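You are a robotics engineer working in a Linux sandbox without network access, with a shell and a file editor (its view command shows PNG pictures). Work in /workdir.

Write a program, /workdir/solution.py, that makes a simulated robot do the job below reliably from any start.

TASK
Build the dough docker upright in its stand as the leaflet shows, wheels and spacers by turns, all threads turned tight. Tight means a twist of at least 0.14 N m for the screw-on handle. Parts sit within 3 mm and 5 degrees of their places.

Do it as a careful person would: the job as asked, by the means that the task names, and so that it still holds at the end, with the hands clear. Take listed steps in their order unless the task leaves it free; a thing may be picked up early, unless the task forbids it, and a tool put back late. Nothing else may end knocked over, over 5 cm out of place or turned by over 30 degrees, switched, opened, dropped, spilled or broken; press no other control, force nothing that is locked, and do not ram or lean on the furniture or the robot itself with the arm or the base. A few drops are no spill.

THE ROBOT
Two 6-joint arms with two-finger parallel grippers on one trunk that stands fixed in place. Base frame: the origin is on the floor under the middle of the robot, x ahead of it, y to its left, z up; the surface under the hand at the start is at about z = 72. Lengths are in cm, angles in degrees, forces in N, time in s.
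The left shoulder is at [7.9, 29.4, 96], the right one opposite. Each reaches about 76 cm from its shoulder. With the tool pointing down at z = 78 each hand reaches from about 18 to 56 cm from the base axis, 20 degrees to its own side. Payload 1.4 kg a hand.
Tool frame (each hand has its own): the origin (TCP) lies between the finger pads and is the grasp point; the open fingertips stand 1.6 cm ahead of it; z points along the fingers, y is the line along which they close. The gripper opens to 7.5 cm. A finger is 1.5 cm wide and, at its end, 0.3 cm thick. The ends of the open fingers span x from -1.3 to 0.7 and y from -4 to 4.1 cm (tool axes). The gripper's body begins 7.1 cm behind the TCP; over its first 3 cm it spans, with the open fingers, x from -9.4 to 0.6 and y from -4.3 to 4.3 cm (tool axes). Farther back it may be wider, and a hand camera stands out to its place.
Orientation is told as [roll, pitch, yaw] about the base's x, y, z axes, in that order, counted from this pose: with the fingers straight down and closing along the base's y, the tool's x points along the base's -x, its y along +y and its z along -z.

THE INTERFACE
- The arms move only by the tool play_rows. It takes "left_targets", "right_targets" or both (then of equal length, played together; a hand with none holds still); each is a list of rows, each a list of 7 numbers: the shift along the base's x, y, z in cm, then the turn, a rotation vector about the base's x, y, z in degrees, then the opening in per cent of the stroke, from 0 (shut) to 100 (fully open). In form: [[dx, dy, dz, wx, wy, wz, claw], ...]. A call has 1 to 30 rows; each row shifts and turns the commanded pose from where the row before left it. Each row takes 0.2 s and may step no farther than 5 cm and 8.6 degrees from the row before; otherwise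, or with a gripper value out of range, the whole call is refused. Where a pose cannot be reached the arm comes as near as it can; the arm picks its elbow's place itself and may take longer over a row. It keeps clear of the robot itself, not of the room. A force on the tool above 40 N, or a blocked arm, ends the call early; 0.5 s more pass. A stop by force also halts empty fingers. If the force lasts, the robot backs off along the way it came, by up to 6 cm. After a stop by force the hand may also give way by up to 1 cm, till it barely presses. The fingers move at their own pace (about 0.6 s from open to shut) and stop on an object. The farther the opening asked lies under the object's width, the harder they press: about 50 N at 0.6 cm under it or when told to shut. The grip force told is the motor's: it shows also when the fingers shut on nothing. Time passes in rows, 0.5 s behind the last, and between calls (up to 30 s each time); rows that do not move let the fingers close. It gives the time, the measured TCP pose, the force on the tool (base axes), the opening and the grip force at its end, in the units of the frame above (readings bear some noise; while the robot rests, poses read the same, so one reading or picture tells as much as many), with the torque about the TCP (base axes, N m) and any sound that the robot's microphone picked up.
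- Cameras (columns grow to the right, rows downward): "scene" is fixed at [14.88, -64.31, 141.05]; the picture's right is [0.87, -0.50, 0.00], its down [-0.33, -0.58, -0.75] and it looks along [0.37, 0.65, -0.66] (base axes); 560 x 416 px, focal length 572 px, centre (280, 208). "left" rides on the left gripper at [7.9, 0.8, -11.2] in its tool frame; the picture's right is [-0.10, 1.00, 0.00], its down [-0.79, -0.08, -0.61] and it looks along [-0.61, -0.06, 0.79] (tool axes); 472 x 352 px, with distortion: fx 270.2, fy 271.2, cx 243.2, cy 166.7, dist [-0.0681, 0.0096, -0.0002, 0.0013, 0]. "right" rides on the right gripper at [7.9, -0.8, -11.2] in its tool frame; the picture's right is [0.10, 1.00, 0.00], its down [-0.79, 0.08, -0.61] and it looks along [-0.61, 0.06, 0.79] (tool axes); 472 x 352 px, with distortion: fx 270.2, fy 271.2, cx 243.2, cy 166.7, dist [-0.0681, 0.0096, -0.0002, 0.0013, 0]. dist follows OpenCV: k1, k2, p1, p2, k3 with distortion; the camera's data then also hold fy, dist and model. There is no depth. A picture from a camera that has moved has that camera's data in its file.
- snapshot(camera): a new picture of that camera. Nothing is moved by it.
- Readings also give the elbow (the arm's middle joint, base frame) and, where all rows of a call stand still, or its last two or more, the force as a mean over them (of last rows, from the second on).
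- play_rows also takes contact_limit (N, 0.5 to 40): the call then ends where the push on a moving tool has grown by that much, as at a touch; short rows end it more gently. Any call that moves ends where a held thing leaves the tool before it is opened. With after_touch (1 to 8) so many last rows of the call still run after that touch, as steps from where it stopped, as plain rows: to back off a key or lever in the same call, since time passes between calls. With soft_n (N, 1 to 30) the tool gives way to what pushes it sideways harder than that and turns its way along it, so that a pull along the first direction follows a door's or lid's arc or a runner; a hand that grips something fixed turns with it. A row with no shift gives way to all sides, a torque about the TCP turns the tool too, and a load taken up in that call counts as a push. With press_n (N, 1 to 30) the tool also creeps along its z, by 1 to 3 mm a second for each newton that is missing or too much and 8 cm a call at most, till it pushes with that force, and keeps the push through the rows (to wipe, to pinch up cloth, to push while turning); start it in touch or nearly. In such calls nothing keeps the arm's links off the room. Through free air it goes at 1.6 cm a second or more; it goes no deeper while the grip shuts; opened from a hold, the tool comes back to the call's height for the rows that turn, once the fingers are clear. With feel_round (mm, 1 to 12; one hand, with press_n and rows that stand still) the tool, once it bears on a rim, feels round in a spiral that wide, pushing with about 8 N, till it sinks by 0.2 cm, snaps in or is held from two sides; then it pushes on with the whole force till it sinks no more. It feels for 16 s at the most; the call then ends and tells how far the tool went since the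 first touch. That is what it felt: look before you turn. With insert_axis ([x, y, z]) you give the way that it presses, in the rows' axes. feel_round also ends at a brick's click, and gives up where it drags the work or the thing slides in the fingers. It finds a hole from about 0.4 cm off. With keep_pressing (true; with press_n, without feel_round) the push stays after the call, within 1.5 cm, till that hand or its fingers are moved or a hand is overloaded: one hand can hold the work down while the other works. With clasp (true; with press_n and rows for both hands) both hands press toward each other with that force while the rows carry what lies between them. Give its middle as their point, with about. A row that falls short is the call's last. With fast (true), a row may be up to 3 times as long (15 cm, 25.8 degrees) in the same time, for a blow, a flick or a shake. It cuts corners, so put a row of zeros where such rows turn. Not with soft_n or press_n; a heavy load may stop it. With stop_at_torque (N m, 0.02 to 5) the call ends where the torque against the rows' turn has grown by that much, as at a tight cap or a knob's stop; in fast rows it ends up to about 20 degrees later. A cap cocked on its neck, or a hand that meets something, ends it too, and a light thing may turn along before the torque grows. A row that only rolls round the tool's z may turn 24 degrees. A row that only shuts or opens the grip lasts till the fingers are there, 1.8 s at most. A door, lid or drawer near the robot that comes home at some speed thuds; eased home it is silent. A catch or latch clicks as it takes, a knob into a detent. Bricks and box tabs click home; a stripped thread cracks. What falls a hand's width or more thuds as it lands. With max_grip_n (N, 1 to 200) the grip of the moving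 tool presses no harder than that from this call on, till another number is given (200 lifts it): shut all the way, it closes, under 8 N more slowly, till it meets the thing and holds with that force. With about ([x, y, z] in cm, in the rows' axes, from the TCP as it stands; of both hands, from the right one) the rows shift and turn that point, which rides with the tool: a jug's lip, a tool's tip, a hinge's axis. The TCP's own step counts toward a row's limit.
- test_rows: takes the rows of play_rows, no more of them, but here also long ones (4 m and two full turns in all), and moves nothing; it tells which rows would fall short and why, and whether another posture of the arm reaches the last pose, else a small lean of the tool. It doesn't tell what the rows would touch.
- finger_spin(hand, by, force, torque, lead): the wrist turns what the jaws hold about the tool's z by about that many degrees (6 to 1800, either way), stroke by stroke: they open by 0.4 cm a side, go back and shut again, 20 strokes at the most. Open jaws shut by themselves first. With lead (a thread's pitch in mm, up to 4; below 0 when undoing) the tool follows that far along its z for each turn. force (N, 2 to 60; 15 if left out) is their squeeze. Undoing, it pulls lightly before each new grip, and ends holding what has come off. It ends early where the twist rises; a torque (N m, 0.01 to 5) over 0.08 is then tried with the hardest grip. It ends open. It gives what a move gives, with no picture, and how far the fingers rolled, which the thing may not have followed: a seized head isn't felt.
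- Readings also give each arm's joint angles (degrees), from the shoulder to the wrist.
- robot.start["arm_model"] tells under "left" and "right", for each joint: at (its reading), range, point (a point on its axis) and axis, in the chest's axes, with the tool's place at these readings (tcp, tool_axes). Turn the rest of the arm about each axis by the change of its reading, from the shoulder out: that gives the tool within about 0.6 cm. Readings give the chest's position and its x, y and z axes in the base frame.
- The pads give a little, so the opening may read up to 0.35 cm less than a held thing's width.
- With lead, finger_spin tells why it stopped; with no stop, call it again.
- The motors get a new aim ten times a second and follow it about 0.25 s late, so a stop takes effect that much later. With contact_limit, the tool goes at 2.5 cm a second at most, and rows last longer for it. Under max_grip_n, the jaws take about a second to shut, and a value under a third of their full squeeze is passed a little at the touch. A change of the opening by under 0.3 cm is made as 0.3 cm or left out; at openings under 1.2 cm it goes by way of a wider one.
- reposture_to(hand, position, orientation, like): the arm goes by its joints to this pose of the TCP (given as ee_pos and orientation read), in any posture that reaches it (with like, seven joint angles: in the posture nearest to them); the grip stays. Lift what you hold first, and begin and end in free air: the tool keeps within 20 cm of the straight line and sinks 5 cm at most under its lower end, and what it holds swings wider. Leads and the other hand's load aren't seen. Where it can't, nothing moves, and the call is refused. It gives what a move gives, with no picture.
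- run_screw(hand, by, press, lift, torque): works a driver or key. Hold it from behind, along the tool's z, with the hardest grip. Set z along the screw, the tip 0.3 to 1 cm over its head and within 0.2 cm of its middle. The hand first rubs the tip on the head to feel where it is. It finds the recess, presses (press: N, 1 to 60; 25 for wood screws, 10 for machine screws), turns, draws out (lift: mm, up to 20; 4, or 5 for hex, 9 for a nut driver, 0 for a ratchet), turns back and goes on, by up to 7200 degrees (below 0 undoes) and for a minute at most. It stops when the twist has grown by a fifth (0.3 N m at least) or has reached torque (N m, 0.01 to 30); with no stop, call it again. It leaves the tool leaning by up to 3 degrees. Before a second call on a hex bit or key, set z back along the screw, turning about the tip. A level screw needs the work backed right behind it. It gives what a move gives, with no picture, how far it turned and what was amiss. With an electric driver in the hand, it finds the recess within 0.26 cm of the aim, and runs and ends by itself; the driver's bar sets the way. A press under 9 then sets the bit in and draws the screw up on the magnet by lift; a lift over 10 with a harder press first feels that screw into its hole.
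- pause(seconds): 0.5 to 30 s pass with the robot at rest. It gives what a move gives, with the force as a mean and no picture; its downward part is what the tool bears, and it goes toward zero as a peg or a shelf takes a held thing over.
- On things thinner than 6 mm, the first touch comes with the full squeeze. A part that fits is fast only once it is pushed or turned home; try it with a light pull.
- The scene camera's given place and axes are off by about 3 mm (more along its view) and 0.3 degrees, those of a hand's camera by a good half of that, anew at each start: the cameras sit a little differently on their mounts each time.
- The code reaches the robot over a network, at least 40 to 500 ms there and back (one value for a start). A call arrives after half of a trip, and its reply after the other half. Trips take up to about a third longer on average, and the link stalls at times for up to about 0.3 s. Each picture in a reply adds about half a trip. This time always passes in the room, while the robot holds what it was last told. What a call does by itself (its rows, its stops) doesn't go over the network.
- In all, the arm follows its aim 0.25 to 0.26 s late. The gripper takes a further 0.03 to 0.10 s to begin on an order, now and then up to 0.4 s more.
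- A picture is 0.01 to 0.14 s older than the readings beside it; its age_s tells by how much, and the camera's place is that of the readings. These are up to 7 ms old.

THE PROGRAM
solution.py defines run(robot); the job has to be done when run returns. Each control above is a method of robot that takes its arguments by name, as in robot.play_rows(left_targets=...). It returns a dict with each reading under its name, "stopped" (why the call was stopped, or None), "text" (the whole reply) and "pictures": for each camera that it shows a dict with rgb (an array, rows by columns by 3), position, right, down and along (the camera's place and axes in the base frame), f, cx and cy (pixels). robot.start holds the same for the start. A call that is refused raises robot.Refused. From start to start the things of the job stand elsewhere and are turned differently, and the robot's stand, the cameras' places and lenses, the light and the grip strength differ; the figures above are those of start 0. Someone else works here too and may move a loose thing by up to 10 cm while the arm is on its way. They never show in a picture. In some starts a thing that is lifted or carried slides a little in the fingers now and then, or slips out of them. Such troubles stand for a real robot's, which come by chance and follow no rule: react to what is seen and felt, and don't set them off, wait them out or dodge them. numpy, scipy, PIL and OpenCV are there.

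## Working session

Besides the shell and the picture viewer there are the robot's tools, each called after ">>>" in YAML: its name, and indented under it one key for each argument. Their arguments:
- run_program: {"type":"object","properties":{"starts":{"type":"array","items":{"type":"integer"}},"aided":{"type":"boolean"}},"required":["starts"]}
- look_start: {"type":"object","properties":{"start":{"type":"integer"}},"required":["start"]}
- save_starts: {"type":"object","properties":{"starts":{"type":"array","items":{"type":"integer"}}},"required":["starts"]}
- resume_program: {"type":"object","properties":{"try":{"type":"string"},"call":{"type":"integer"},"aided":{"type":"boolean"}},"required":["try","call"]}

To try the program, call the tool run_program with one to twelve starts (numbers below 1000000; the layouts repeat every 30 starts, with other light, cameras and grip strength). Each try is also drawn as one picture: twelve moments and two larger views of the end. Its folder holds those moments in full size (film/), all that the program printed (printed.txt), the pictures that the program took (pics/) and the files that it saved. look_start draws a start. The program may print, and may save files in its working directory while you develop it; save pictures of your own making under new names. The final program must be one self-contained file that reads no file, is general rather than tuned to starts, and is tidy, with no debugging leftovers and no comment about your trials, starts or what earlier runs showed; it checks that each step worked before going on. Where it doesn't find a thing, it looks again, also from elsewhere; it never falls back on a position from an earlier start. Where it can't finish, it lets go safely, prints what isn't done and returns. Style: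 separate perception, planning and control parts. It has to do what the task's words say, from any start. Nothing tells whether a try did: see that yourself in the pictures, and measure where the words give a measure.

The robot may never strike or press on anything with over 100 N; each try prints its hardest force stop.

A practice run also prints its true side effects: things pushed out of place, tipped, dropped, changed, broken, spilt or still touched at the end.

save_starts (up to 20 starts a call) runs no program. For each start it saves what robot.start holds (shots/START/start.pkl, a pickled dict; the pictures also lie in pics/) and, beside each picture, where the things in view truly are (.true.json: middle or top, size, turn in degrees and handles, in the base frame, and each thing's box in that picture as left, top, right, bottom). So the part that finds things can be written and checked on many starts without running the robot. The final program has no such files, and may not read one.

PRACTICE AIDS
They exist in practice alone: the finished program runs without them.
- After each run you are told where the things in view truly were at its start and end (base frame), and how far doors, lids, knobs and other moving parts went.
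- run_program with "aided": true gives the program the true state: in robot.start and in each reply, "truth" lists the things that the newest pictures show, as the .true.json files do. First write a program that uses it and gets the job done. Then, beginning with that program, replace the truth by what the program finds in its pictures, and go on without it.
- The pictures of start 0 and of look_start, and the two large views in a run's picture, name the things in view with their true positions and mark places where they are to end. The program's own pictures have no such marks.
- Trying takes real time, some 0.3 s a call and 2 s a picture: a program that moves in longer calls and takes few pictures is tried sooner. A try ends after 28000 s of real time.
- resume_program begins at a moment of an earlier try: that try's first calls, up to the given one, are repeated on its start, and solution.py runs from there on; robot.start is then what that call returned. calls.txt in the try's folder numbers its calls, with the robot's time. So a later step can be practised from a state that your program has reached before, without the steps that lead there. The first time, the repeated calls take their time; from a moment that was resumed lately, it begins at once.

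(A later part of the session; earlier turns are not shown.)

```bash
cd /workdir && cat src/d_edges.py src/e_models.py src/f_belief.py
```

```text
# ======================================================================================
# Perception, part 1: fitting known shapes to the edges in pictures.
# ======================================================================================

# The direction in RGB in which each material differs from what usually lies behind it.
TINTS = {'plain': (0, 0, 0), 'red': (1, -0.5, -0.5), 'blue': (-0.7, -0.1, 0.8),
         'wood': (0.8, 0.1, -0.7), 'yellow': (0, 1, -1), 'white': (1, 1, 1), 'dark': (-1, -1, -1), 'slate': (-1, -0.1, 0.5)}


class Shape:
    """Convex solids, and the rims of holes in their faces, as sampled edge points."""

    def __init__(self, solids, holes=(), spacing=0.15, above=-np.inf):
        self.solids = list(solids)
        lines = []
        for index, solid in enumerate(self.solids):
            for a, b, first, second in solid.edges() if solid.material else ():
                crease = solid.creases and first @ second < 0.6
                lines.append((a, b, first, second, crease, index, solid.material))
        for outline, face in holes:
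            rim = carry(face, lift(outline, 0))
            for a, b in zip(rim, np.roll(rim, -1, axis=0)):
                lines.append((a, b, face[:3, 2], face[:3, 2], True, -1, 'plain'))
        samples = []
        for a, b, first, second, crease, index, material in lines:
            length = np.linalg.norm(b - a)
            count = max(1, round(length / spacing))
            rest = [*unit(b - a), *first, *second, *unit(TINTS[material]), crease, index, length / count]
            samples += [[*(a + (b - a) * (k + 0.5) / count), *rest] for k in range(count)]
        samples = np.array([sample for sample in samples if sample[2] > above])
        self.points, self.tangents, self.first, self.second, self.tints = np.split(samples[:, :15], 5, axis=1)
        self.crease, self.owner, self.length = samples[:, 15] > 0, samples[:, 16], samples[:, 17]

    def untinted(self):
        shape = copy.copy(self)
        shape.tints = 0 * self.tints
        return shape

    def visible(self, eye):
        """The indices of the edge points seen from eye, and which of them are on the outline."""
        sight = eye - self.points
        a, b = (self.first * sight).sum(1), (self.second * sight).sum(1)
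        outline = (a > 0) != (b > 0)
        steep = np.minimum(a, b) > 0.06 * np.linalg.norm(sight, axis=1)
        index = np.flatnonzero(outline | (steep & self.crease))
        starts = self.points[index] + 0.03 * unit(sight[index])
        seen = np.ones(len(index), bool)
        for k, solid in enumerate(self.solids):
            seen &= (self.owner[index] == k) | ~solid.hides(starts, eye, -0.005)
        return index[seen], outline[index[seen]]


class Picture:
    """One camera picture. Points are given in the camera's axes: right, down, along."""

    PAD = 80

    def __init__(self, data):
        self.rgb = np.asarray(data['rgb'], np.float32)
        self.size = np.array(self.rgb.shape[1::-1])
        self.focal = np.array([data['f'], data.get('fy', data['f'])], float)
        self.centre = np.array([data['cx'], data['cy']], float) - 0.5
        self.distortion = np.array(data.get('dist', np.zeros(5)), float)
        self.pose = pose(data['position'], square_up(np.transpose([data['right'], data['down'], data['along']])))
        smooth = cv2.GaussianBlur(self.rgb, (0, 0), 0.6)
        self.slopes = [cv2.Scharr(smooth, cv2.CV_32F, *d) / 32 for d in ((1, 0), (0, 1))]
        self.level = cv2.GaussianBlur(self.rgb.mean(2), (0, 0), 3) + 40
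        self.fields = {}

    def project(self, points):
        x, y = np.moveaxis(points[..., :2] / np.maximum(points[..., 2:], 0.5), -1, 0)
        k1, k2, p1, p2, k3 = self.distortion
        r2 = np.minimum(x * x + y * y, 2.0)
        gain = 1 + r2 * (k1 + r2 * (k2 + r2 * k3))
        bent = [x * gain + 2 * p1 * x * y + p2 * (r2 + 2 * x * x), y * gain + p1 * (r2 + 2 * y * y) + 2 * p2 * x * y]
        return np.stack(bent, axis=-1) * self.focal + self.centre

    def flow(self, place, points):
        """How the pixels of a shape's points move for each of the six ways to nudge the shape."""
        moved = np.array([carry(place @ nudge(1e-3 * way), points) for way in np.eye(6)])
        return np.moveaxis(self.project(moved) - self.project(carry(place, points)), 0, -1) / 1e-3

    def ray(self, pixel):
        ray = np.append((pixel - self.centre) / self.focal, 1.0)
        for _ in range(6):
            ray[:2] += (pixel - self.project(ray)) / self.focal
        return unit(ray)

    def shows(self, points, blockers=(), border=2.0):
        """Which points are in the picture and not behind a blocker (solids, their place, a margin)."""
        pixels = self.project(points)
        seen = (points[:, 2] > 2) & np.all((pixels > border) & (pixels < self.size - 1 - border), axis=1)
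        for solids, place, margin in blockers:
            back = inverse(place)
            local, eye = carry(back, points), back[:3, 3]
            rays = unit(local - eye)
            for solid in solids:
                toward = solid.middle - eye
                near = seen & (toward @ toward - (rays @ toward) ** 2 < (solid.radius + 2 * margin) ** 2)
                if near.any():
                    seen[near] = ~solid.hides(local[near], eye, margin)
        return seen

    @staticmethod
    def read(image, pixels):
        grid = np.asarray(pixels, np.float32)
        return cv2.remap(image, grid[..., 0], grid[..., 1], cv2.INTER_CUBIC, borderMode=cv2.BORDER_REPLICATE)

    def field(self, sector, tint):
        """The edge quality everywhere for one of 16 normals, a little widened, less its local mean."""
        key = (sector if any(tint) else sector % 8, tint)
        if key not in self.fields:
            normal = np.float32([np.cos(sector * np.pi / 8), np.sin(sector * np.pi / 8)])
            quality = cv2.GaussianBlur(edge_quality(*self.slopes, self.level, normal, np.float32(tint))[0], (0, 0), 0.8)
            self.fields[key] = np.pad(quality - 0.5 * cv2.blur(quality, (15, 15)), self.PAD)
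        return self.fields[key]


def edge_quality(right, down, level, normals, tints):
    """How much colour slopes look like an edge with this outward normal, and their size across it."""
    across = right * normals[..., :1] + down * normals[..., 1:]
    ones = np.ones(3, np.float32)
    power = (across * across) @ ones
    size = np.sqrt(power) + 1e-6
    aligned = power / ((right * right + down * down) @ ones + 1e-6)
    contrast = power / (power + (0.04 * level) ** 2)
    polarity = 1 - 0.7 * np.clip(4 * ((across * tints) @ ones) / size, 0, 1)
    return contrast * aligned ** 2 * polarity, size


class Outline:
    """The edges of a shape as they appear in a picture from a given place (shape to camera)."""

    def __init__(self, picture, shape, place, blockers=(), most=400):
        index, outer = shape.visible(inverse(place)[:3, 3])
        seen = picture.shows(carry(place, shape.points[index]), blockers)
        self.share = shape.length[index[seen]].sum() / (shape.length[index].sum() + 1e-9)
        step = max(1, int(np.ceil(seen.sum() / most)))
        index, outer = index[seen][::step], outer[seen][::step]
        self.picture, self.points, self.owner = picture, shape.points[index], shape.owner[index]
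        self.pixels = picture.project(carry(place, self.points))
        along = picture.project(carry(place, self.points + 0.01 * shape.tangents[index])) - self.pixels
        outward = shape.first[index] + shape.second[index]
        outward = picture.project(carry(place, self.points + 0.01 * outward)) - self.pixels
        normals = unit(along[:, ::-1] * [1, -1])
        self.normals = normals * np.where((normals * outward).sum(1, keepdims=True) < 0, -1, 1)
        self.tints = shape.tints[index] * outer[:, None]
        self.weights = np.minimum(np.linalg.norm(along, axis=1) * 100 * shape.length[index] * step, 3.0)
        self.length = float(self.weights.sum())

    def find_edges(self, reach):
        """Along each normal: the offsets of the edges in the picture, and their quality."""
        offsets = np.arange(-np.ceil(reach) - 0.5, np.ceil(reach) + 0.75, 0.5)
        pixels = self.pixels[:, None] + offsets[:, None] * self.normals[:, None]
        right, down, level = (Picture.read(image, pixels) for image in (*self.picture.slopes, self.picture.level))
        quality, size = edge_quality(right, down, level, self.normals[:, None], self.tints[:, None])
        before, here, after = size[:, :-2], size[:, 1:-1], size[:, 2:]
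        peak = (here >= before) & (here > after)
        fine = 0.25 * (after - before) / np.maximum(2 * here - before - after, 1e-6)
        strongest = ndimage.maximum_filter1d(here, 13, axis=1)
        return offsets[1:-1] + np.clip(fine, -0.25, 0.25), quality[:, 1:-1] * peak * np.sqrt(here / strongest)

    def support(self):
        """The share of the outline that lies on edges of the picture."""
        if not self.length:
            return 0.0
        offsets, quality = self.find_edges(3)
        met = (np.minimum(1.6 * quality, 1) * np.exp(-0.5 * (offsets / 0.9) ** 2)).max(axis=1)
        return float(met @ self.weights / self.length)

    def slide(self, reach):
        """The mean edge quality under the outline for each shift of up to reach pixels."""
        total = np.zeros((2 * reach + 1,) * 2, np.float32)
        corners = np.round(self.pixels).astype(int) + Picture.PAD - reach
        sectors = np.round(np.arctan2(self.normals[:, 1], self.normals[:, 0]) * 8 / np.pi).astype(int) % 16
        for (x, y), sector, tint, weight in zip(corners, sectors, self.tints, self.weights):
            total += weight * self.picture.field(sector, tuple(tint))[y:y + len(total), x:x + len(total)]
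        return total / (self.length + 1e-9)


class Match:
    """A shape laid on its edges in a picture, from an expected place and that place's covariance.

    nudge: how the shape lies off the expected place. covariance: what doubt is left about that.
    support: the share of its outline that the picture bears out. surprise: how unlikely the nudge was.
    """

    SHORTEST = 25

    def __init__(self, picture, shape, place, covariance, blockers=()):
        self.picture, self.shape, self.place, self.blockers = picture, shape, place, blockers
        self.prior, self.stiffness = covariance, np.linalg.inv(covariance)
        self.nudge, self.covariance, self.support, self.surprise = np.zeros(6), covariance, 0.0, 0.0
        self.outline = self.outline_at(self.nudge)
        best = -1.0
        for start in self.starts() if self.outline.length >= self.SHORTEST else ():
            six, left, outline = self.refine(start)
            support, surprise = outline.support(), six @ self.stiffness @ six
            if outline.length >= self.SHORTEST and support - 0.004 * surprise > best:
                best = support - 0.004 * surprise
                self.nudge, self.covariance, self.outline = six, left, outline
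                self.support, self.surprise = support, surprise

    @property
    def score(self):
        return self.support - 0.004 * self.surprise

    def outline_at(self, six, most=400):
        return Outline(self.picture, self.shape, self.place @ nudge(six), self.blockers, most)

    def starts(self):
        """The likeliest nudges from a coarse search over shifts and the two main changes of outline."""
        flow = self.picture.flow(self.place, self.outline.points)
        slope = flow.mean(0)
        scatter = slope @ self.prior @ slope.T
        gain = self.prior @ slope.T @ np.linalg.inv(scatter)
        reach = min(Picture.PAD, int(3.5 * np.sqrt(np.linalg.eigvalsh(scatter)[-1])) + 1)
        root = (np.eye(6) - gain @ slope) @ np.linalg.cholesky(self.prior)
        across = np.einsum('ni,nij->nj', self.outline.normals, flow) @ root
        _, sizes, ways = np.linalg.svd(across / np.sqrt(len(across)), full_matrices=False)
        counts = np.minimum(sizes[:2] * 1.1, [4, 2]).astype(int)
        if reach <= 4 and not counts.any():
            return [np.zeros(6)]
        shifts = np.stack(np.meshgrid(*[np.arange(-reach, reach + 1)] * 2), axis=-1)
        unlikely = ((shifts @ np.linalg.inv(scatter + np.eye(2))) * shifts).sum(-1)
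        found = []
        for steps in itertools.product(*(np.arange(-n, n + 1) * 2.5 / (n + 0.5) for n in counts)):
            six = root @ (steps @ ways[:2])
            outline = self.outline_at(six, 120)
            scores = outline.slide(reach) * min(1.0, 1.5 * outline.share / self.outline.share)
            scores -= 0.004 * (unlikely + np.square(steps).sum())
            for at in map(tuple, np.argwhere(scores >= np.maximum(ndimage.maximum_filter(scores, 7), 0.7 * scores.max()))):
                found.append((scores[at], six + gain @ shifts[at]))
        found.sort(key=lambda entry: -entry[0])
        return [six for score, six in found[:3] if score >= 0.7 * found[0][0]]

    def refine(self, six):
        normal = self.stiffness
        for width in (2.5, 1.8, 1.2, 0.8, 0.6, 0.6):
            outline = self.outline_at(six)
            if outline.length < self.SHORTEST:
                break
            targets, quality = outline.find_edges(2.5 * width + 1)
            slope = np.einsum('ni,nij->nj', outline.normals, self.picture.flow(self.place @ nudge(six), outline.points))
            weights, step = outline.weights / (4 * width ** 2), np.zeros(6)
            for _ in range(6):
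                share = quality * np.exp(-0.5 * ((targets - (slope @ step)[:, None]) / width) ** 2)
                share /= share.sum(1, keepdims=True) + 0.15
                normal = (slope.T * (weights * share.sum(1))) @ slope + self.stiffness
                step = np.linalg.solve(normal, slope.T @ (weights * (share * targets).sum(1)) - self.stiffness @ six)
            six = nudge_of(nudge(six) @ nudge(step))
        return six, np.linalg.inv(normal), self.outline_at(six)


# ======================================================================================
# Perception, part 2: what the things and the grippers look like.
# ======================================================================================

TABLE = 72.0
BOARD_HEIGHT = 1.0
SOCKET_TOP, SOCKET_FLOOR = 5.2, 1.2
SOCKET_DEPTH = SOCKET_TOP - SOCKET_FLOOR
SOCKET, GRIP = 2.5, 2.4
SEAT, SHOULDER, TIP = 7.4, 20.5, 21.75
HANDLE_LENGTH = 7.4
FERRULE = 1.45
MOUTH = shift(x=HANDLE_LENGTH / 2) @ turn(y=-90)
WHEEL_HEIGHT, SPACER_HEIGHT = 1.8, 1.0
PEG_ON_BOARD = np.array([5.0, 6.2])


class Model:
    """A kind of thing: its shape for the eyes, its blocks for the planner, and the width by which it is held.

    shape_aloft: its shape off the table, where what lies behind a white thing may be brighter still.
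    gaps: how far from its sides the open fingers may pass, the best first.
    rest: the height of its origin over the ground. slide: how far it may slide down in the fingers and still be held.
    """

    def __init__(self, kind, shape, blocks=(), height=0.0, width=0.0, gaps=(0.9, 0.5)):
        self.kind, self.shape, self.blocks = kind, shape, list(blocks)
        self.height, self.width, self.gaps = height, width, gaps
        self.rest, self.slide = (0.0, 2.5) if kind == 'spindle' else (height / 2, 0.0)
        self.shape_aloft = shape.untinted() if kind == 'wheel' else shape
        self.skin = shape.points[np.unique(np.round(shape.points / 0.8), axis=0, return_index=True)[1]]


def stand_model():
    solids = [prism(rectangle(16, 12), 0, SOCKET_FLOOR, 'blue'), prism(rectangle(4.3, 4.3), SOCKET_FLOOR, SOCKET_TOP)]
    shape = Shape(solids, [(rectangle(SOCKET, SOCKET), shift(z=SOCKET_TOP))], spacing=0.25)
    return Model('stand', shape, [box(16, 12, 0, SOCKET_FLOOR), box(4.3, 4.3, 0, SOCKET_TOP)])


def board_model():
    shape = Shape([prism(rectangle(32, 27), 0, BOARD_HEIGHT, 'slate', creases=False)], spacing=0.4)
    return Model('board', shape, [box(32, 27, 0, BOARD_HEIGHT)])


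def bore(half):
    return [(circle(0.54), turn(x=flip) @ shift(z=half)) for flip in (0, 180)]


def wheel_model():
    half = WHEEL_HEIGHT / 2
    spike = stack([(circle(0.27, 8), 1.47), (circle(0.16, 8), 2.73)], 'white', creases=False)
    spikes = [spike.moved(turn(z=18 * k) @ shift(z=-0.505 * (-1) ** k) @ turn(y=90)) for k in range(20)]
    shape = Shape([prism(circle(1.52), -half, half, 'white'), *spikes], bore(half), spacing=0.2)
    return Model('wheel', shape, [drum(2.75, -half, half)], WHEEL_HEIGHT, 5.4)


def spacer_model():
    half = SPACER_HEIGHT / 2
    shape = Shape([prism(circle(1.2), -half, half, 'red')], bore(half))
    return Model('spacer', shape, [drum(1.2, -half, half)], SPACER_HEIGHT, 2.4)


def stack_top(count):
    return SEAT + sum(ring.height for ring in RINGS[:count])


def wooden_grip(bottom, top):
    end, side = rectangle(GRIP - 0.3, GRIP - 0.3, 0.1), rectangle(GRIP, GRIP, 0.25)
    return stack([(end, bottom), (side, bottom + 0.15), (side, top - 0.15), (end, top)], 'wood', creases=False)


def spindle_model(count):
    """The spindle with so many rings on it."""
    top = stack_top(count)
    thread = stack([(circle(0.375), SHOULDER - 0.1), (circle(0.375), TIP - 0.07), (circle(0.29), TIP + 0.07)], 'plain', creases=False)
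    solids = [wooden_grip(0, SEAT - 0.4), prism(circle(1.15), SEAT - 0.4, SEAT), thread]
    solids += [prism(circle(0.5), top, SHOULDER)] if top < SHOULDER - 0.3 else []
    for k, ring in enumerate(RINGS[:count]):
        radius, material = (1.2, 'red') if ring is SPACER else (1.52, None)
        solids.append(prism(circle(radius), stack_top(k), stack_top(k + 1), material))
    blocks = [box(GRIP, GRIP, 0, SEAT), drum(0.8, SEAT, TIP)] + [drum(2.75, SEAT, top)] * (count > 0)
    return Model('spindle', Shape(solids), blocks, TIP, 1.0, [2.0])


def handle_model():
    """The handle as it lies, with x toward its mouth."""
    solids = [wooden_grip(FERRULE, HANDLE_LENGTH), prism(circle(1.12), 0, FERRULE)]
    shape = Shape([solid.moved(MOUTH) for solid in solids], [(circle(0.43), MOUTH @ turn(x=180))])
    return Model('handle', shape, [box(HANDLE_LENGTH, GRIP, -GRIP / 2, GRIP / 2)], GRIP, GRIP)


def holder_model():
    return Model('holder', Shape([prism(rectangle(3.6, 3.6), 0, 2.5, 'dark')], spacing=0.3), [box(3.8, 3.8, 0, 2.6)])


def peg_model():
    return Model('peg', Shape([prism(circle(0.3, 8), 0, 1)]), [drum(0.6, 0, 1.3)])


STAND, BOARD, WHEEL, SPACER = stand_model(), board_model(), wheel_model(), spacer_model()
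RINGS = [WHEEL, SPACER] * 4 + [WHEEL]
SPINDLE, HANDLE, HOLDER, PEG = spindle_model(0), handle_model(), holder_model(), peg_model()


def loft(*layers):
    """The convex body spanned by rectangles, each given as z, least and most x, least and most y."""
    return Solid([[x, y, z] for z, x0, x1, y0, y1 in layers for x in (x0, x1) for y in (y0, y1)], creases=False)


class Gripper:
    """The gripper of one hand at one opening, in tool axes. CORNER is the lowest point of tilted fingers.

    margins: how far the robot keeps each point of body_skin from its own body.
    """

    FINGER = [loft((1.6, -0.57, 0.54, 0.03, 0.29), (0.4, -1.67, 0.54, 0.03, 0.5), (-1.0, -2.6, 0.54, 0.03, 0.76)),
              loft((-1.0, -2.6, 0.54, 0, 0.76), (-3.2, -4.3, 0.65, 0, 1.5), (-5.4, -4.3, 0.65, 0, 2.5)),
              loft((-3.2, -4.3, -4, 0, 1.5), (-5.2, -9.4, -4, 0, 2.4), (-7.2, -9.4, 0.65, 0, 2.5), (-5.4, -4, 0.65, 0, 2.5))]
    CORNER = np.array([0.54, 0.0, 1.6])

    def __init__(self, hand, opening):
        y = 0.8 if hand == 'left' else -0.8
        sides = [pose([0, side * opening / 2, 0], np.diag([1, side, 1])) for side in (1, -1)]
        self.fingers = [solid.moved(side) for solid in self.FINGER for side in sides]
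        self.body = [loft((-5.7, -9.4, 0.6, -4, 4), (-7.1, -9.4, 0.6, -4.6, 4.6), (-10.1, -9.4, 0.6, -4.6, 4.6)),
                     prism(circle(3.0, 12) + [-4.4, 0], -19, -10),
                     loft((-11.3, -2, 8, y - 0.7, y + 0.7), (-14, -2, 8, y - 0.7, y + 0.7)),
                     loft((-10.6, 7, 10.6, y - 1.3, y + 1.3), (-14.2, 7, 10.6, y - 1.3, y + 1.3))]
        self.finger_skin = np.vstack([solid.skin(0.7 if k < 2 else 1.8) for k, solid in enumerate(self.fingers)])
        skins = [solid.skin(1.6) for solid in self.body]
        self.body_skin, self.margins = np.vstack(skins), np.repeat([2.0, 1.0, 1.0, 0.0], [len(skin) for skin in skins])
        self.blocks = [box(5, opening + 2, -4, 1.6).moved(shift(x=-1.8)),
                       box(10, max(opening + 5, 9.2), -10.1, -4).moved(shift(x=-4.4)),
                       drum(3.2, -19, -10).moved(shift(x=-4.4)), box(12, 2.6, -14.2, -10.6).moved(shift(4.6, y))]


@functools.lru_cache(maxsize=None)
def gripper(hand, quarters):
    return Gripper(hand, quarters / 4)


def gripper_at(hand, opening):
    return gripper(hand, round(4 * opening))


OPEN_FINGERTIPS = Shape(gripper_at('left', STROKE).fingers[:2], spacing=0.12, above=-0.9)


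# ======================================================================================
# Perception, part 3: one estimate of where the arms truly are and where the things lie.
# ======================================================================================

class Belief:
    """A Kalman filter over the errors of the arms' joints and the poses of cameras and things.

    Each unknown has six numbers. A pose is held relative to its parent: the base (None), a
    hand or another thing. A hand's pose follows from its joint readings, a lasting offset
    for each joint, and the joints' play, which is forgotten as they move.
    """

    OFFSET = np.array([1.5, 2.5, 2.5, 3.0, 3.0, 3.0])
    PLAY = np.array([0.2, 0.25, 0.25, 0.3, 0.25, 0.25])
    PLAY_TRAVEL = 6.0
    DRIFT = 0.008

    def __init__(self, kinematics, joints):
        self.kinematics, self.joints = kinematics, dict(joints)
        self.values, self.slots, self.parents, self.models = {}, {}, {}, {}
        self.covariance = np.zeros((0, 0))
        for hand in HANDS:
            self.put(hand + ' offset', np.zeros(6), self.OFFSET)
            self.put(hand + ' play', np.zeros(6), self.PLAY)

    def put(self, name, value, spread, parent=None, model=None):
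        """Enter an unknown, or enter it anew, forgetting all that was known of it."""
        if name not in self.slots:
            self.slots[name] = slice(len(self.covariance), len(self.covariance) + 6)
            self.covariance = np.pad(self.covariance, (0, 6))
        self.values[name], self.parents[name] = value, parent
        if model:
            self.models[name] = model
        self.loosen(name, spread, keep=np.zeros(6))

    def saved(self):
        return [part.copy() for part in (self.values, self.slots, self.parents, self.models, self.covariance)]

    def restore(self, saved):
        self.values, self.slots, self.parents, self.models, self.covariance = (part.copy() for part in saved)

    def forget(self, name):
        self.models.pop(name, None)

    def loosen(self, name, spread, keep=None):
        """Add doubt: six standard deviations or a covariance."""
        slot = self.slots[name]
        if keep is not None:
            self.covariance[slot] *= keep[:, None]
            self.covariance[:, slot] *= keep
        self.covariance[slot, slot] += spread if np.ndim(spread) == 2 else np.diag(np.square(spread))

    def shake(self, name, spread):
        """Add doubt that is given in the axes of the hand that holds a thing. The spindle hardly spins between the pads."""
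        change = adjoint(inverse(self.values[name]))
        change[5] *= 0.15 if self.models[name] is SPINDLE else 1
        self.loosen(name, change @ np.diag(np.square(spread)) @ change.T)

    def displace(self, name, move):
        """Take a thing to lie elsewhere, by a move in its own axes."""
        slot, change = self.slots[name], adjoint(inverse(move))
        self.values[name] = self.values[name] @ move
        self.covariance[slot] = change @ self.covariance[slot]
        self.covariance[:, slot] = self.covariance[:, slot] @ change.T

    def spot(self, name, point=(0, 0, 0)):
        return carry(self.place(name), point)

    def moved(self, hand, joints, travel=0.0):
        travel = np.maximum(np.abs(joints - self.joints[hand]), travel)
        keep = np.exp(-travel / self.PLAY_TRAVEL)
        self.loosen(hand + ' offset', self.DRIFT * np.sqrt(travel))
        self.values[hand + ' play'] = self.values[hand + ' play'] * keep
        self.loosen(hand + ' play', self.PLAY * np.sqrt(1 - keep ** 2), keep)
        self.joints[hand] = joints

    def joint_error(self, hand):
        return self.values[hand + ' offset'] + self.values[hand + ' play']

    def true_joints(self, hand):
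        return self.joints[hand] + self.joint_error(hand)

    def place(self, name):
        """The pose of a hand, camera or thing in the base frame."""
        if name is None:
            return np.eye(4)
        if name in HANDS:
            return self.kinematics[name].forward(self.true_joints(name))
        return self.place(self.parents[name]) @ self.values[name]

    def slopes(self, name):
        """How that pose is nudged, in base axes, by each of the unknowns."""
        if name is None or name in HANDS:
            slopes = np.zeros((6, len(self.covariance)))
            for part in (' offset', ' play') if name else ():
                slopes[:, self.slots[name + part]] = self.kinematics[name].screws(self.true_joints(name))
            return slopes
        slopes = self.slopes(self.parents[name])
        slopes[:, self.slots[name]] += adjoint(self.place(name))
        return slopes

    def relative(self, name, frame):
        """The pose of one thing in the axes of another, and its slopes in the first one's own axes."""
        place = self.place(name)
        return inverse(self.place(frame)) @ place, adjoint(inverse(place)) @ (self.slopes(name) - self.slopes(frame))

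    def doubt(self, name, frame, at=np.eye(4)):
        """The standard deviations of the frame at, which rides on a thing, as seen from another."""
        slopes = adjoint(inverse(at)) @ self.relative(name, frame)[1]
        return np.sqrt(np.diag(slopes @ self.covariance @ slopes.T))

    def attach(self, name, parent, frame=None, value=None):
        """Give a thing a new parent where it is now, or where value in the axes of frame is."""
        if value is not None:
            self.put(name, value, np.zeros(6), frame)
        self.values[name], slopes = self.relative(name, parent)
        change = np.eye(len(self.covariance))
        change[self.slots[name]] = slopes
        self.covariance = change @ self.covariance @ change.T
        self.parents[name] = parent

    def correct(self, slopes, prior, six, left):
        """Take in that what has these slopes and the covariance prior lies at six, with covariance left."""
        gain = self.covariance @ slopes.T @ np.linalg.inv(prior)
        self.covariance = self.covariance - gain @ (prior - left) @ gain.T
        self.covariance = (self.covariance + self.covariance.T) / 2
        step = gain @ six
        for name, slot in self.slots.items():
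            value = self.values[name]
            self.values[name] = value + step[slot] if value.ndim == 1 else value @ nudge(step[slot])

    def assume(self, name, frame, value, spread):
        """Take in that a thing lies at value in the axes of frame, within spread (its own axes)."""
        place, slopes = self.relative(name, frame)
        prior = slopes @ self.covariance @ slopes.T + 1e-8 * np.eye(6)
        gain = prior @ np.linalg.inv(prior + np.diag(np.square(spread)))
        self.correct(slopes, prior, gain @ nudge_of(inverse(place) @ value), prior - gain @ prior)
```

```bash
cd /workdir && cat src/g_eyes.py src/g_finder.py
```

```text
# ======================================================================================
# Perception, part 4: keeping track of things.
# ======================================================================================

Sighting = collections.namedtuple('Sighting', 'seen gone moved')


class Eyes:
    """Takes pictures and lays the things that the belief knows on them."""

    ENOUGH, GOOD, SHORTEST = 0.5, 0.75, 40
    UNREST = {'stand': [0.6, 0.6, 0, 0, 0, 3], 'spindle': [0.05, 0.05, 0.05, 1.5, 1.5, 0], 'wheel': [0.8, 0.8, 0.3, 6, 6, 5],
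              'spacer': [0.8, 0.8, 0.3, 8, 8, 0], 'handle': [0.8, 0.8, 0.3, 6, 6, 8], 'board': [0.6, 0.6, 0, 0, 0, 2]}

    def __init__(self, rig):
        self.rig, self.belief = rig, rig.belief
        for camera, data in rig.robot.start['pictures'].items():
            place = Picture(data).pose
            if camera in HANDS:
                rig.mounts[camera] = inverse(self.belief.place(camera)) @ place
                self.belief.put(camera + ' camera', rig.mounts[camera], [0.13, 0.13, 0.25, 0.2, 0.2, 0.2], camera)
            else:
                self.belief.put(camera + ' camera', place, [0.3, 0.3, 0.8, 0.35, 0.35, 0.35])

    def snap(self, camera):
        picture = self.rig.picture(camera)
        picture.camera = camera + ' camera'
        return picture

    def blockers(self, picture, name=None):
        """What may stand between the camera and a thing."""
        belief, blockers = self.belief, []
        back = inverse(belief.place(picture.camera))
        for hand in HANDS:
            model = gripper_at(hand, self.rig.openings[hand])
            own = picture.camera == hand + ' camera'
            margin = 0.12 if own or belief.parents.get(name) == hand else 0.5
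            blockers.append((model.fingers + model.body[:1 if own else 4], back @ belief.place(hand), margin))
        for thing, model in belief.models.items():
            if thing != name and model is not BOARD:
                blockers.append((model.shape.solids, back @ belief.place(thing), 0.04))
        return blockers

    def clear_pixels(self, picture):
        """1 where no gripper is in the way, else 0."""
        clear = np.ones(picture.rgb.shape[:2], np.float32)
        for solids, place, _ in self.blockers(picture)[:2]:
            for corners in (carry(place, solid.corners) for solid in solids):
                if corners[:, 2].min() > 1:
                    cv2.fillConvexPoly(clear, cv2.convexHull(np.int32(picture.project(corners))), 0)
        return cv2.erode(clear, np.ones((5, 5)))

    @staticmethod
    def flaws(outline, place, spin):
        """The covariance by which a thing may seem to lie off its place, as neither shapes nor pictures are exact."""
        middle, size = (outline.points.mean(0), np.linalg.norm(outline.pixels.std(0))) if outline.length else (np.zeros(3), 0)
        sight = carry(place, middle)
        axes = place[:3, :3].T @ swing(UP, sight)
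        spread = np.linalg.norm(sight) * np.array([0.001, 0.001, max(0.003, 0.15 / (size + 1))])
        flaws = np.diag(np.square([0, 0, 0, 0.2, 0.2, 0.2]))
        flaws[:3, :3] = axes @ np.diag(np.square(spread)) @ axes.T
        return adjoint(shift(*middle)) @ flaws @ adjoint(shift(*middle)).T + np.diag(np.square([0, 0, 0, 0, 0, spin]))

    def match(self, picture, name):
        belief = self.belief
        place, slopes = belief.relative(name, picture.camera)
        if name in HANDS:
            shape, blockers = OPEN_FINGERTIPS, ()
        else:
            model, blockers = belief.models[name], self.blockers(picture, name)
            shape = model.shape_aloft if belief.parents[name] else model.shape
        flaws = self.flaws(Outline(picture, shape, place, blockers), place, 8 * (name == 'spindle'))
        match = Match(picture, shape, place, slopes @ belief.covariance @ slopes.T + flaws, blockers)
        match.slopes = slopes
        return match

    def unsettle(self, name):
        """Allow that a thing has been pushed, or has slid in the fingers."""
        if self.belief.parents[name] in HANDS:
            self.belief.shake(name, [0.5, 0.15, 0.5, 3, 8, 3])
        else:
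            self.belief.loosen(name, self.UNREST[self.belief.models[name].kind])

    def rematch(self, picture, name, match):
        """Where a thing fits poorly, see whether it has moved. The held spindle may have slid far down."""
        belief = self.belief
        before = after = belief.saved()
        bar, shortest = max(match.score, self.ENOUGH) + 0.08, 0.7 * match.outline.length
        for slide in np.arange(0, 5.5, 1.3) if name == 'spindle' and belief.parents[name] in HANDS else [0]:
            belief.displace(name, shift(z=-slide))
            self.unsettle(name)
            trial = self.match(picture, name)
            if trial.score > bar and trial.outline.length > shortest:
                match, bar, after = trial, trial.score, belief.saved()
            belief.restore(before)
        belief.restore(after)
        return match

    def sight(self, picture, name, settled=False):
        """Refine the belief by one thing in one picture, if it is seen there."""
        belief = self.belief
        match = first = self.match(picture, name)
        if match.outline.length < (Match.SHORTEST if name in HANDS else self.SHORTEST):
            return Sighting(False, False, False)
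        if match.score < self.GOOD and name not in HANDS and not settled:
            match = self.rematch(picture, name, match)
        seen = match.support >= self.ENOUGH and match.surprise < 30
        if seen:
            belief.correct(match.slopes, match.prior, match.nudge, match.covariance)
        in_view = match.outline.share > (0.3 if belief.models.get(name) is BOARD else 0.75)
        return Sighting(seen, in_view and match.support < 0.42, match is not first)

    def look(self, camera, *names):
        """Take a picture and sight these things in it. Tells which were seen."""
        picture = self.snap(camera)
        return {name for name in names if self.sight(picture, name).seen}

    def look_twice(self, cameras, *names):
        """The same from two sides. If the second picture shows that a thing has moved, the first is read anew with that in mind."""
        belief, (first, second) = self.belief, map(self.snap, cameras)
        before = belief.saved()
        seen = {name for name in names if self.sight(first, name).seen}
        sightings = {name: self.sight(second, name) for name in names}
        moved = [name for name in seen if sightings[name].moved]
        if moved:
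            belief.restore(before)
            for name in moved:
                self.unsettle(name)
            for picture, name in itertools.product((first, second), names):
                self.sight(picture, name, settled=picture is second and name in seen)
        return seen | {name for name in names if sightings[name].seen}


# ======================================================================================
# Perception, part 5: finding things whose places are not known.
# ======================================================================================

class Patch:
    """How a kind of thing looks from above: a patch of one tint, at some height, that stands out from its surround."""

    AREA = (12.0, 72.0), (-64.0, 62.0)

    def __init__(self, tint, height, outline, band, cell, period=0, turns=1, hole=None, least=0.15):
        self.tint, self.height, self.cell, self.least = np.float32(unit(TINTS[tint])), height, cell, least
        self.reach = np.linalg.norm(outline, axis=1).max()
        self.angles = np.arange(turns) * period / turns
        self.kernels = []
        half = int((self.reach + band) / cell) + 1

        def filled(points):
            corners = np.int32(np.round((points[:, ::-1] / cell + half) * 16))
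            return cv2.fillConvexPoly(np.zeros((2 * half + 1,) * 2, np.float32), corners, 1, shift=4)

        for angle in self.angles:
            inside = filled(outline @ spins(UP, angle)[:2, :2].T)
            outside = np.float32(ndimage.distance_transform_edt(1 - inside) * cell <= band) - inside
            if hole is not None:
                inside, outside = inside - filled(hole), outside / outside.sum() + filled(hole) / filled(hole).sum()
            self.kernels.append((inside / inside.sum(), outside / outside.sum()))

    def candidates(self, picture, camera, clear, most):
        """The points and headings at which a picture looks most like this patch, best first."""
        x, y = np.meshgrid(*(np.arange(low, high, self.cell) for low, high in self.AREA), indexing='ij')
        points = np.stack([x, y, np.full(x.shape, self.height)], axis=-1)
        local = carry(inverse(camera), points)
        u, v = np.float32(np.moveaxis(picture.project(local), -1, 0))
        known = cv2.remap(clear, u, v, cv2.INTER_NEAREST) * np.float32(local[..., 2] > 0.55 * np.linalg.norm(local, axis=-1))
        values = cv2.remap(np.log(picture.rgb + 15) @ self.tint, u, v, cv2.INTER_LINEAR) * known
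        scores = []
        for kernels in self.kernels:
            shares = [cv2.filter2D(known, -1, kernel, borderType=cv2.BORDER_CONSTANT) for kernel in kernels]
            inside, outside = (cv2.filter2D(values, -1, kernel, borderType=cv2.BORDER_CONSTANT) / (share + 1e-4)
                               for kernel, share in zip(kernels, shares))
            scores.append((inside - outside) * np.sqrt(np.clip(np.minimum(*shares) - 0.3, 0, 1) / 0.7))
        best, turns = np.max(scores, axis=0), np.argmax(scores, axis=0)
        peaks = np.argwhere(best >= np.maximum(ndimage.maximum_filter(best, int(min(1.5 * self.reach, 6) / self.cell)), self.least))
        peaks = sorted(map(tuple, peaks), key=lambda at: -best[at])[:most]
        return [(points[at], self.angles[turns[at]]) for at in peaks]


class Finder:
    """Looks through pictures for the things of the job, and enters those whose edges fit into the belief."""

    COUNT = {STAND: 1, BOARD: 2, SPINDLE: 1, WHEEL: 5, SPACER: 4, HANDLE: 1}
    PATCHES = {STAND: Patch('blue', TABLE + 1.2, rectangle(16, 12), 1.5, 0.4, 180, 30),
               BOARD: Patch('slate', TABLE + 1, rectangle(32, 27), 1.5, 0.5, 180, 45),
               SPINDLE: Patch('yellow', TABLE + 6, circle(1.3), 1.2, 0.25, least=0.08),
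               WHEEL: Patch('white', TABLE + 2.5, circle(1.6), 1.2, 0.15, hole=circle(0.4)),
               SPACER: Patch('red', TABLE + 1.6, circle(1.2), 0.8, 0.2),
               HANDLE: Patch('yellow', TABLE + 2.6, rectangle(5.9, 2.5), 1.0, 0.25, 180, 18, least=0.08)}
    TURNS = {STAND: ([0], 4), BOARD: ([0, 90], 3), SPINDLE: ([0, 30, 60], 8), WHEEL: ([0, 18], 6), SPACER: ([0], 0.1),
             HANDLE: ([0, 180], 6)}
    SURE = {STAND: 0.7, BOARD: 0.87, SPINDLE: 0.62, WHEEL: 0.6, SPACER: 0.7, HANDLE: 0.72}

    def __init__(self, eyes):
        self.eyes, self.belief = eyes, eyes.belief
        self.wanted, self.last_seen = dict(self.COUNT), {}

    def known(self, model):
        return [name for name, kind in self.belief.models.items() if kind is model]

    def missing(self, model):
        return max(0, self.wanted[model] - len(self.known(model)))

    def lose(self, name):
        self.last_seen[self.belief.models[name]] = np.append(self.belief.spot(name)[:2], TABLE + BOARD_HEIGHT)
        self.belief.forget(name)

    def board_edge(self, point):
        """How far a point lies outside the nearest board (below 0: on it), and the direction away from it."""
        found = [(FAR, UP)]
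        for board in map(self.belief.place, self.known(BOARD)):
            local = carry(inverse(board), point)[:2]
            beyond = np.abs(local) - BOARD.blocks[0].half[:2]
            found.append((beyond.max(), board[:3, beyond.argmax()] * np.sign(local[beyond.argmax()])))
        return min(found, key=lambda entry: entry[0])

    def ways_to_lie(self, model, point):
        """The height, the slope and the doubt about both with which a thing may rest near a point."""
        flat = [0.04, 0.3]
        if model in (STAND, BOARD, SPINDLE):
            return [(TABLE + BOARD_HEIGHT * (model is SPINDLE), np.eye(3), flat)]
        beyond, outward = self.board_edge(point)
        reach, middle, ways = np.linalg.norm(model.skin[:, :2], axis=1).max(), TABLE + model.height / 2, []
        if self.missing(BOARD) and beyond > reach:
            return [(middle + BOARD_HEIGHT / 2, np.eye(3), [0.5, 8])]
        if beyond < 0.8:
            ways.append((middle + BOARD_HEIGHT, np.eye(3), flat))
        if beyond > model.width / 2 - 0.8:
            ways.append((middle, np.eye(3), flat))
        if -0.8 < beyond < reach + 0.8:
            ways += [(middle + 0.7, rotation(np.cross(UP, outward) * slope), [0.3, 8]) for slope in (12, 25, 42)]
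        return ways

    def suppose(self, picture, name, model, place, doubt):
        """Enter a thing as lying where the picture shows it, at a known height and slope."""
        belief, (height, slope), spin = self.belief, doubt, self.TURNS[model][1]
        side = 0.4 + 0.08 * self.PATCHES[model].reach + 0.6 * (model is SPINDLE)
        belief.put(name, inverse(belief.place(picture.camera)) @ place, [side, side, 0.01, 10, 10, spin], picture.camera, model)
        along = place[:3, :3].T @ unit(place[:3, 3] - belief.spot(picture.camera))
        belief.loosen(name, np.pad(np.outer(along, along) * 9, (0, 3)))
        belief.attach(name, None)
        belief.assume(name, None, place, [99, 99, height, slope, slope, 99])
        if model is SPINDLE:
            belief.put('holder', np.eye(4), [0.01] * 6, name, HOLDER)
            belief.attach('holder', None)

    def examine(self, picture, model, point, angle):
        """Try the ways in which a thing may lie at a candidate point, and keep the best if it fits."""
        belief, eye = self.belief, self.belief.spot(picture.camera)
        names = [model.kind] if self.COUNT[model] == 1 else [f'{model.kind} {k}' for k in range(self.COUNT[model])]
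        name = next(name for name in names if name not in belief.models)
        before, trials = belief.saved(), []
        for (height, slope, doubt), spin in itertools.product(self.ways_to_lie(model, point), self.TURNS[model][0]):
            shown = height + {WHEEL: 0.9, SPACER: 0.1, HANDLE: 0.4}.get(model, point[2] - height)
            middle = eye + (point - eye) * (shown - eye[2]) / (point[2] - eye[2])
            place = pose([*middle[:2], height], slope) @ turn(z=angle + spin) @ shift(x=0.7 * (model is HANDLE))
            self.suppose(picture, name, model, place, doubt)
            match = self.eyes.match(picture, name)
            if match.outline.share > (0.3 if model in (SPINDLE, BOARD) else 0.5) and match.outline.length > 50:
                belief.correct(match.slopes, match.prior, match.nudge, match.covariance)
                trials.append((match.score - 0.005 * doubt[1], belief.saved()))
            belief.restore(before)
        score, after = max(trials, key=lambda trial: trial[0], default=(0, None))
        if score >= self.SURE[model]:
            belief.restore(after)
        return score

    def is_taken(self, model, point):
        """Whether a thing that is known already lies at this point."""
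        rivals = [name for name, kind in self.belief.models.items() if (kind is BOARD) == (model is BOARD) and model is not STAND]
        return any(block.moved(self.belief.place(name)).distance(point) < 0.3
                   for name in rivals for block in self.belief.models[name].blocks)

    def search(self, picture, model):
        """Enter the missing things of one kind that a picture shows."""
        if self.missing(model):
            camera, clear = self.belief.place(picture.camera), self.eyes.clear_pixels(picture)
            for point, angle in self.PATCHES[model].candidates(picture, camera, clear, self.wanted[model] + 3):
                if self.missing(model) and not self.is_taken(model, point):
                    self.examine(picture, model, point, angle)

    def find_stand(self, picture):
        """Sight the stand, or find it anew. It keeps its place in the belief until it is seen elsewhere."""
        if 'stand' in self.belief.models and self.eyes.sight(picture, 'stand').seen:
            return True
        before = self.belief.saved()
        self.belief.forget('stand')
        self.search(picture, STAND)
        if self.missing(STAND):
            self.belief.restore(before)
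            return False
        return True

    def check_ends(self, picture):
        """From afar the handle's two ends look alike. Its ferrule goes to the end at which it fits clearly better."""
        belief, before, trials = self.belief, self.belief.saved(), []
        for move in (np.eye(4), shift(x=-FERRULE) @ turn(z=180)):
            belief.displace('handle', move)
            belief.loosen('handle', [0.3, 0.2, 0.1, 2, 2, 3])
            match = self.eyes.match(picture, 'handle')
            trials.append((match.score if match.outline.share > 0.7 else np.nan, belief.saved()))
            belief.restore(before)
        (kept, _), (turned, after) = trials
        if turned > max(kept, 0.6) + 0.06:
            belief.restore(after)

    def drop_doubles(self):
        """A ring that was first put down for the wrong place may have been entered once more."""
        loose = [name for model in (WHEEL, SPACER) for name in self.known(model) if self.belief.parents[name] is None]
        for first, second in itertools.combinations(loose, 2):
            if np.linalg.norm(self.belief.spot(first) - self.belief.spot(second)) < 0.9:
                self.belief.forget(second)

    def review(self, camera):
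        """Take a picture and bring all things up to date by it. The stand shows first how the camera is truly tilted."""
        belief, picture = self.belief, self.eyes.snap(camera)
        if self.eyes.rig.openings.get(camera, 0) > STROKE - 0.1:
            self.eyes.sight(picture, camera)
        seen = {'stand'} if self.find_stand(picture) else set()
        if self.missing(STAND) or belief.doubt(picture.camera, 'stand')[3:].max() > 1.2:
            return seen
        if self.known(HANDLE) and belief.parents['handle'] is None:
            self.check_ends(picture)
        for model in list(self.COUNT)[1:]:
            for name in [name for name, kind in belief.models.items() if kind.kind == model.kind]:
                sighting = self.eyes.sight(picture, name)
                if sighting.seen:
                    seen.add(name)
                elif sighting.gone and model is not SPINDLE and belief.parents[name] is None:
                    self.lose(name)
            known = set(self.known(model))
            self.search(picture, model)
            seen |= set(self.known(model)) - known
        self.drop_doubles()
        self.note_holder()
        return seen & set(belief.models)

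    def note_holder(self):
        """The holder keeps the spindle square to its board, which shows the turn far better. That board has a low peg, too."""
        belief = self.belief
        for board in self.known(BOARD) if self.known(SPINDLE) and belief.parents['spindle'] is None else ():
            place = belief.relative('spindle', board)[0]
            if BOARD.blocks[0].distance(place[:3, 3]) < 1 and np.linalg.norm(belief.spot('spindle') - belief.spot('holder')) < 1.5:
                belief.assume('spindle', board, place @ turn(z=-wrap(heading(place[:3, 0]), 90)), [99] * 5 + [0.3])
                belief.put('peg', shift(*(-np.sign(place[1, 3]) * PEG_ON_BOARD), BOARD_HEIGHT), [0.01] * 6, board, PEG)
```

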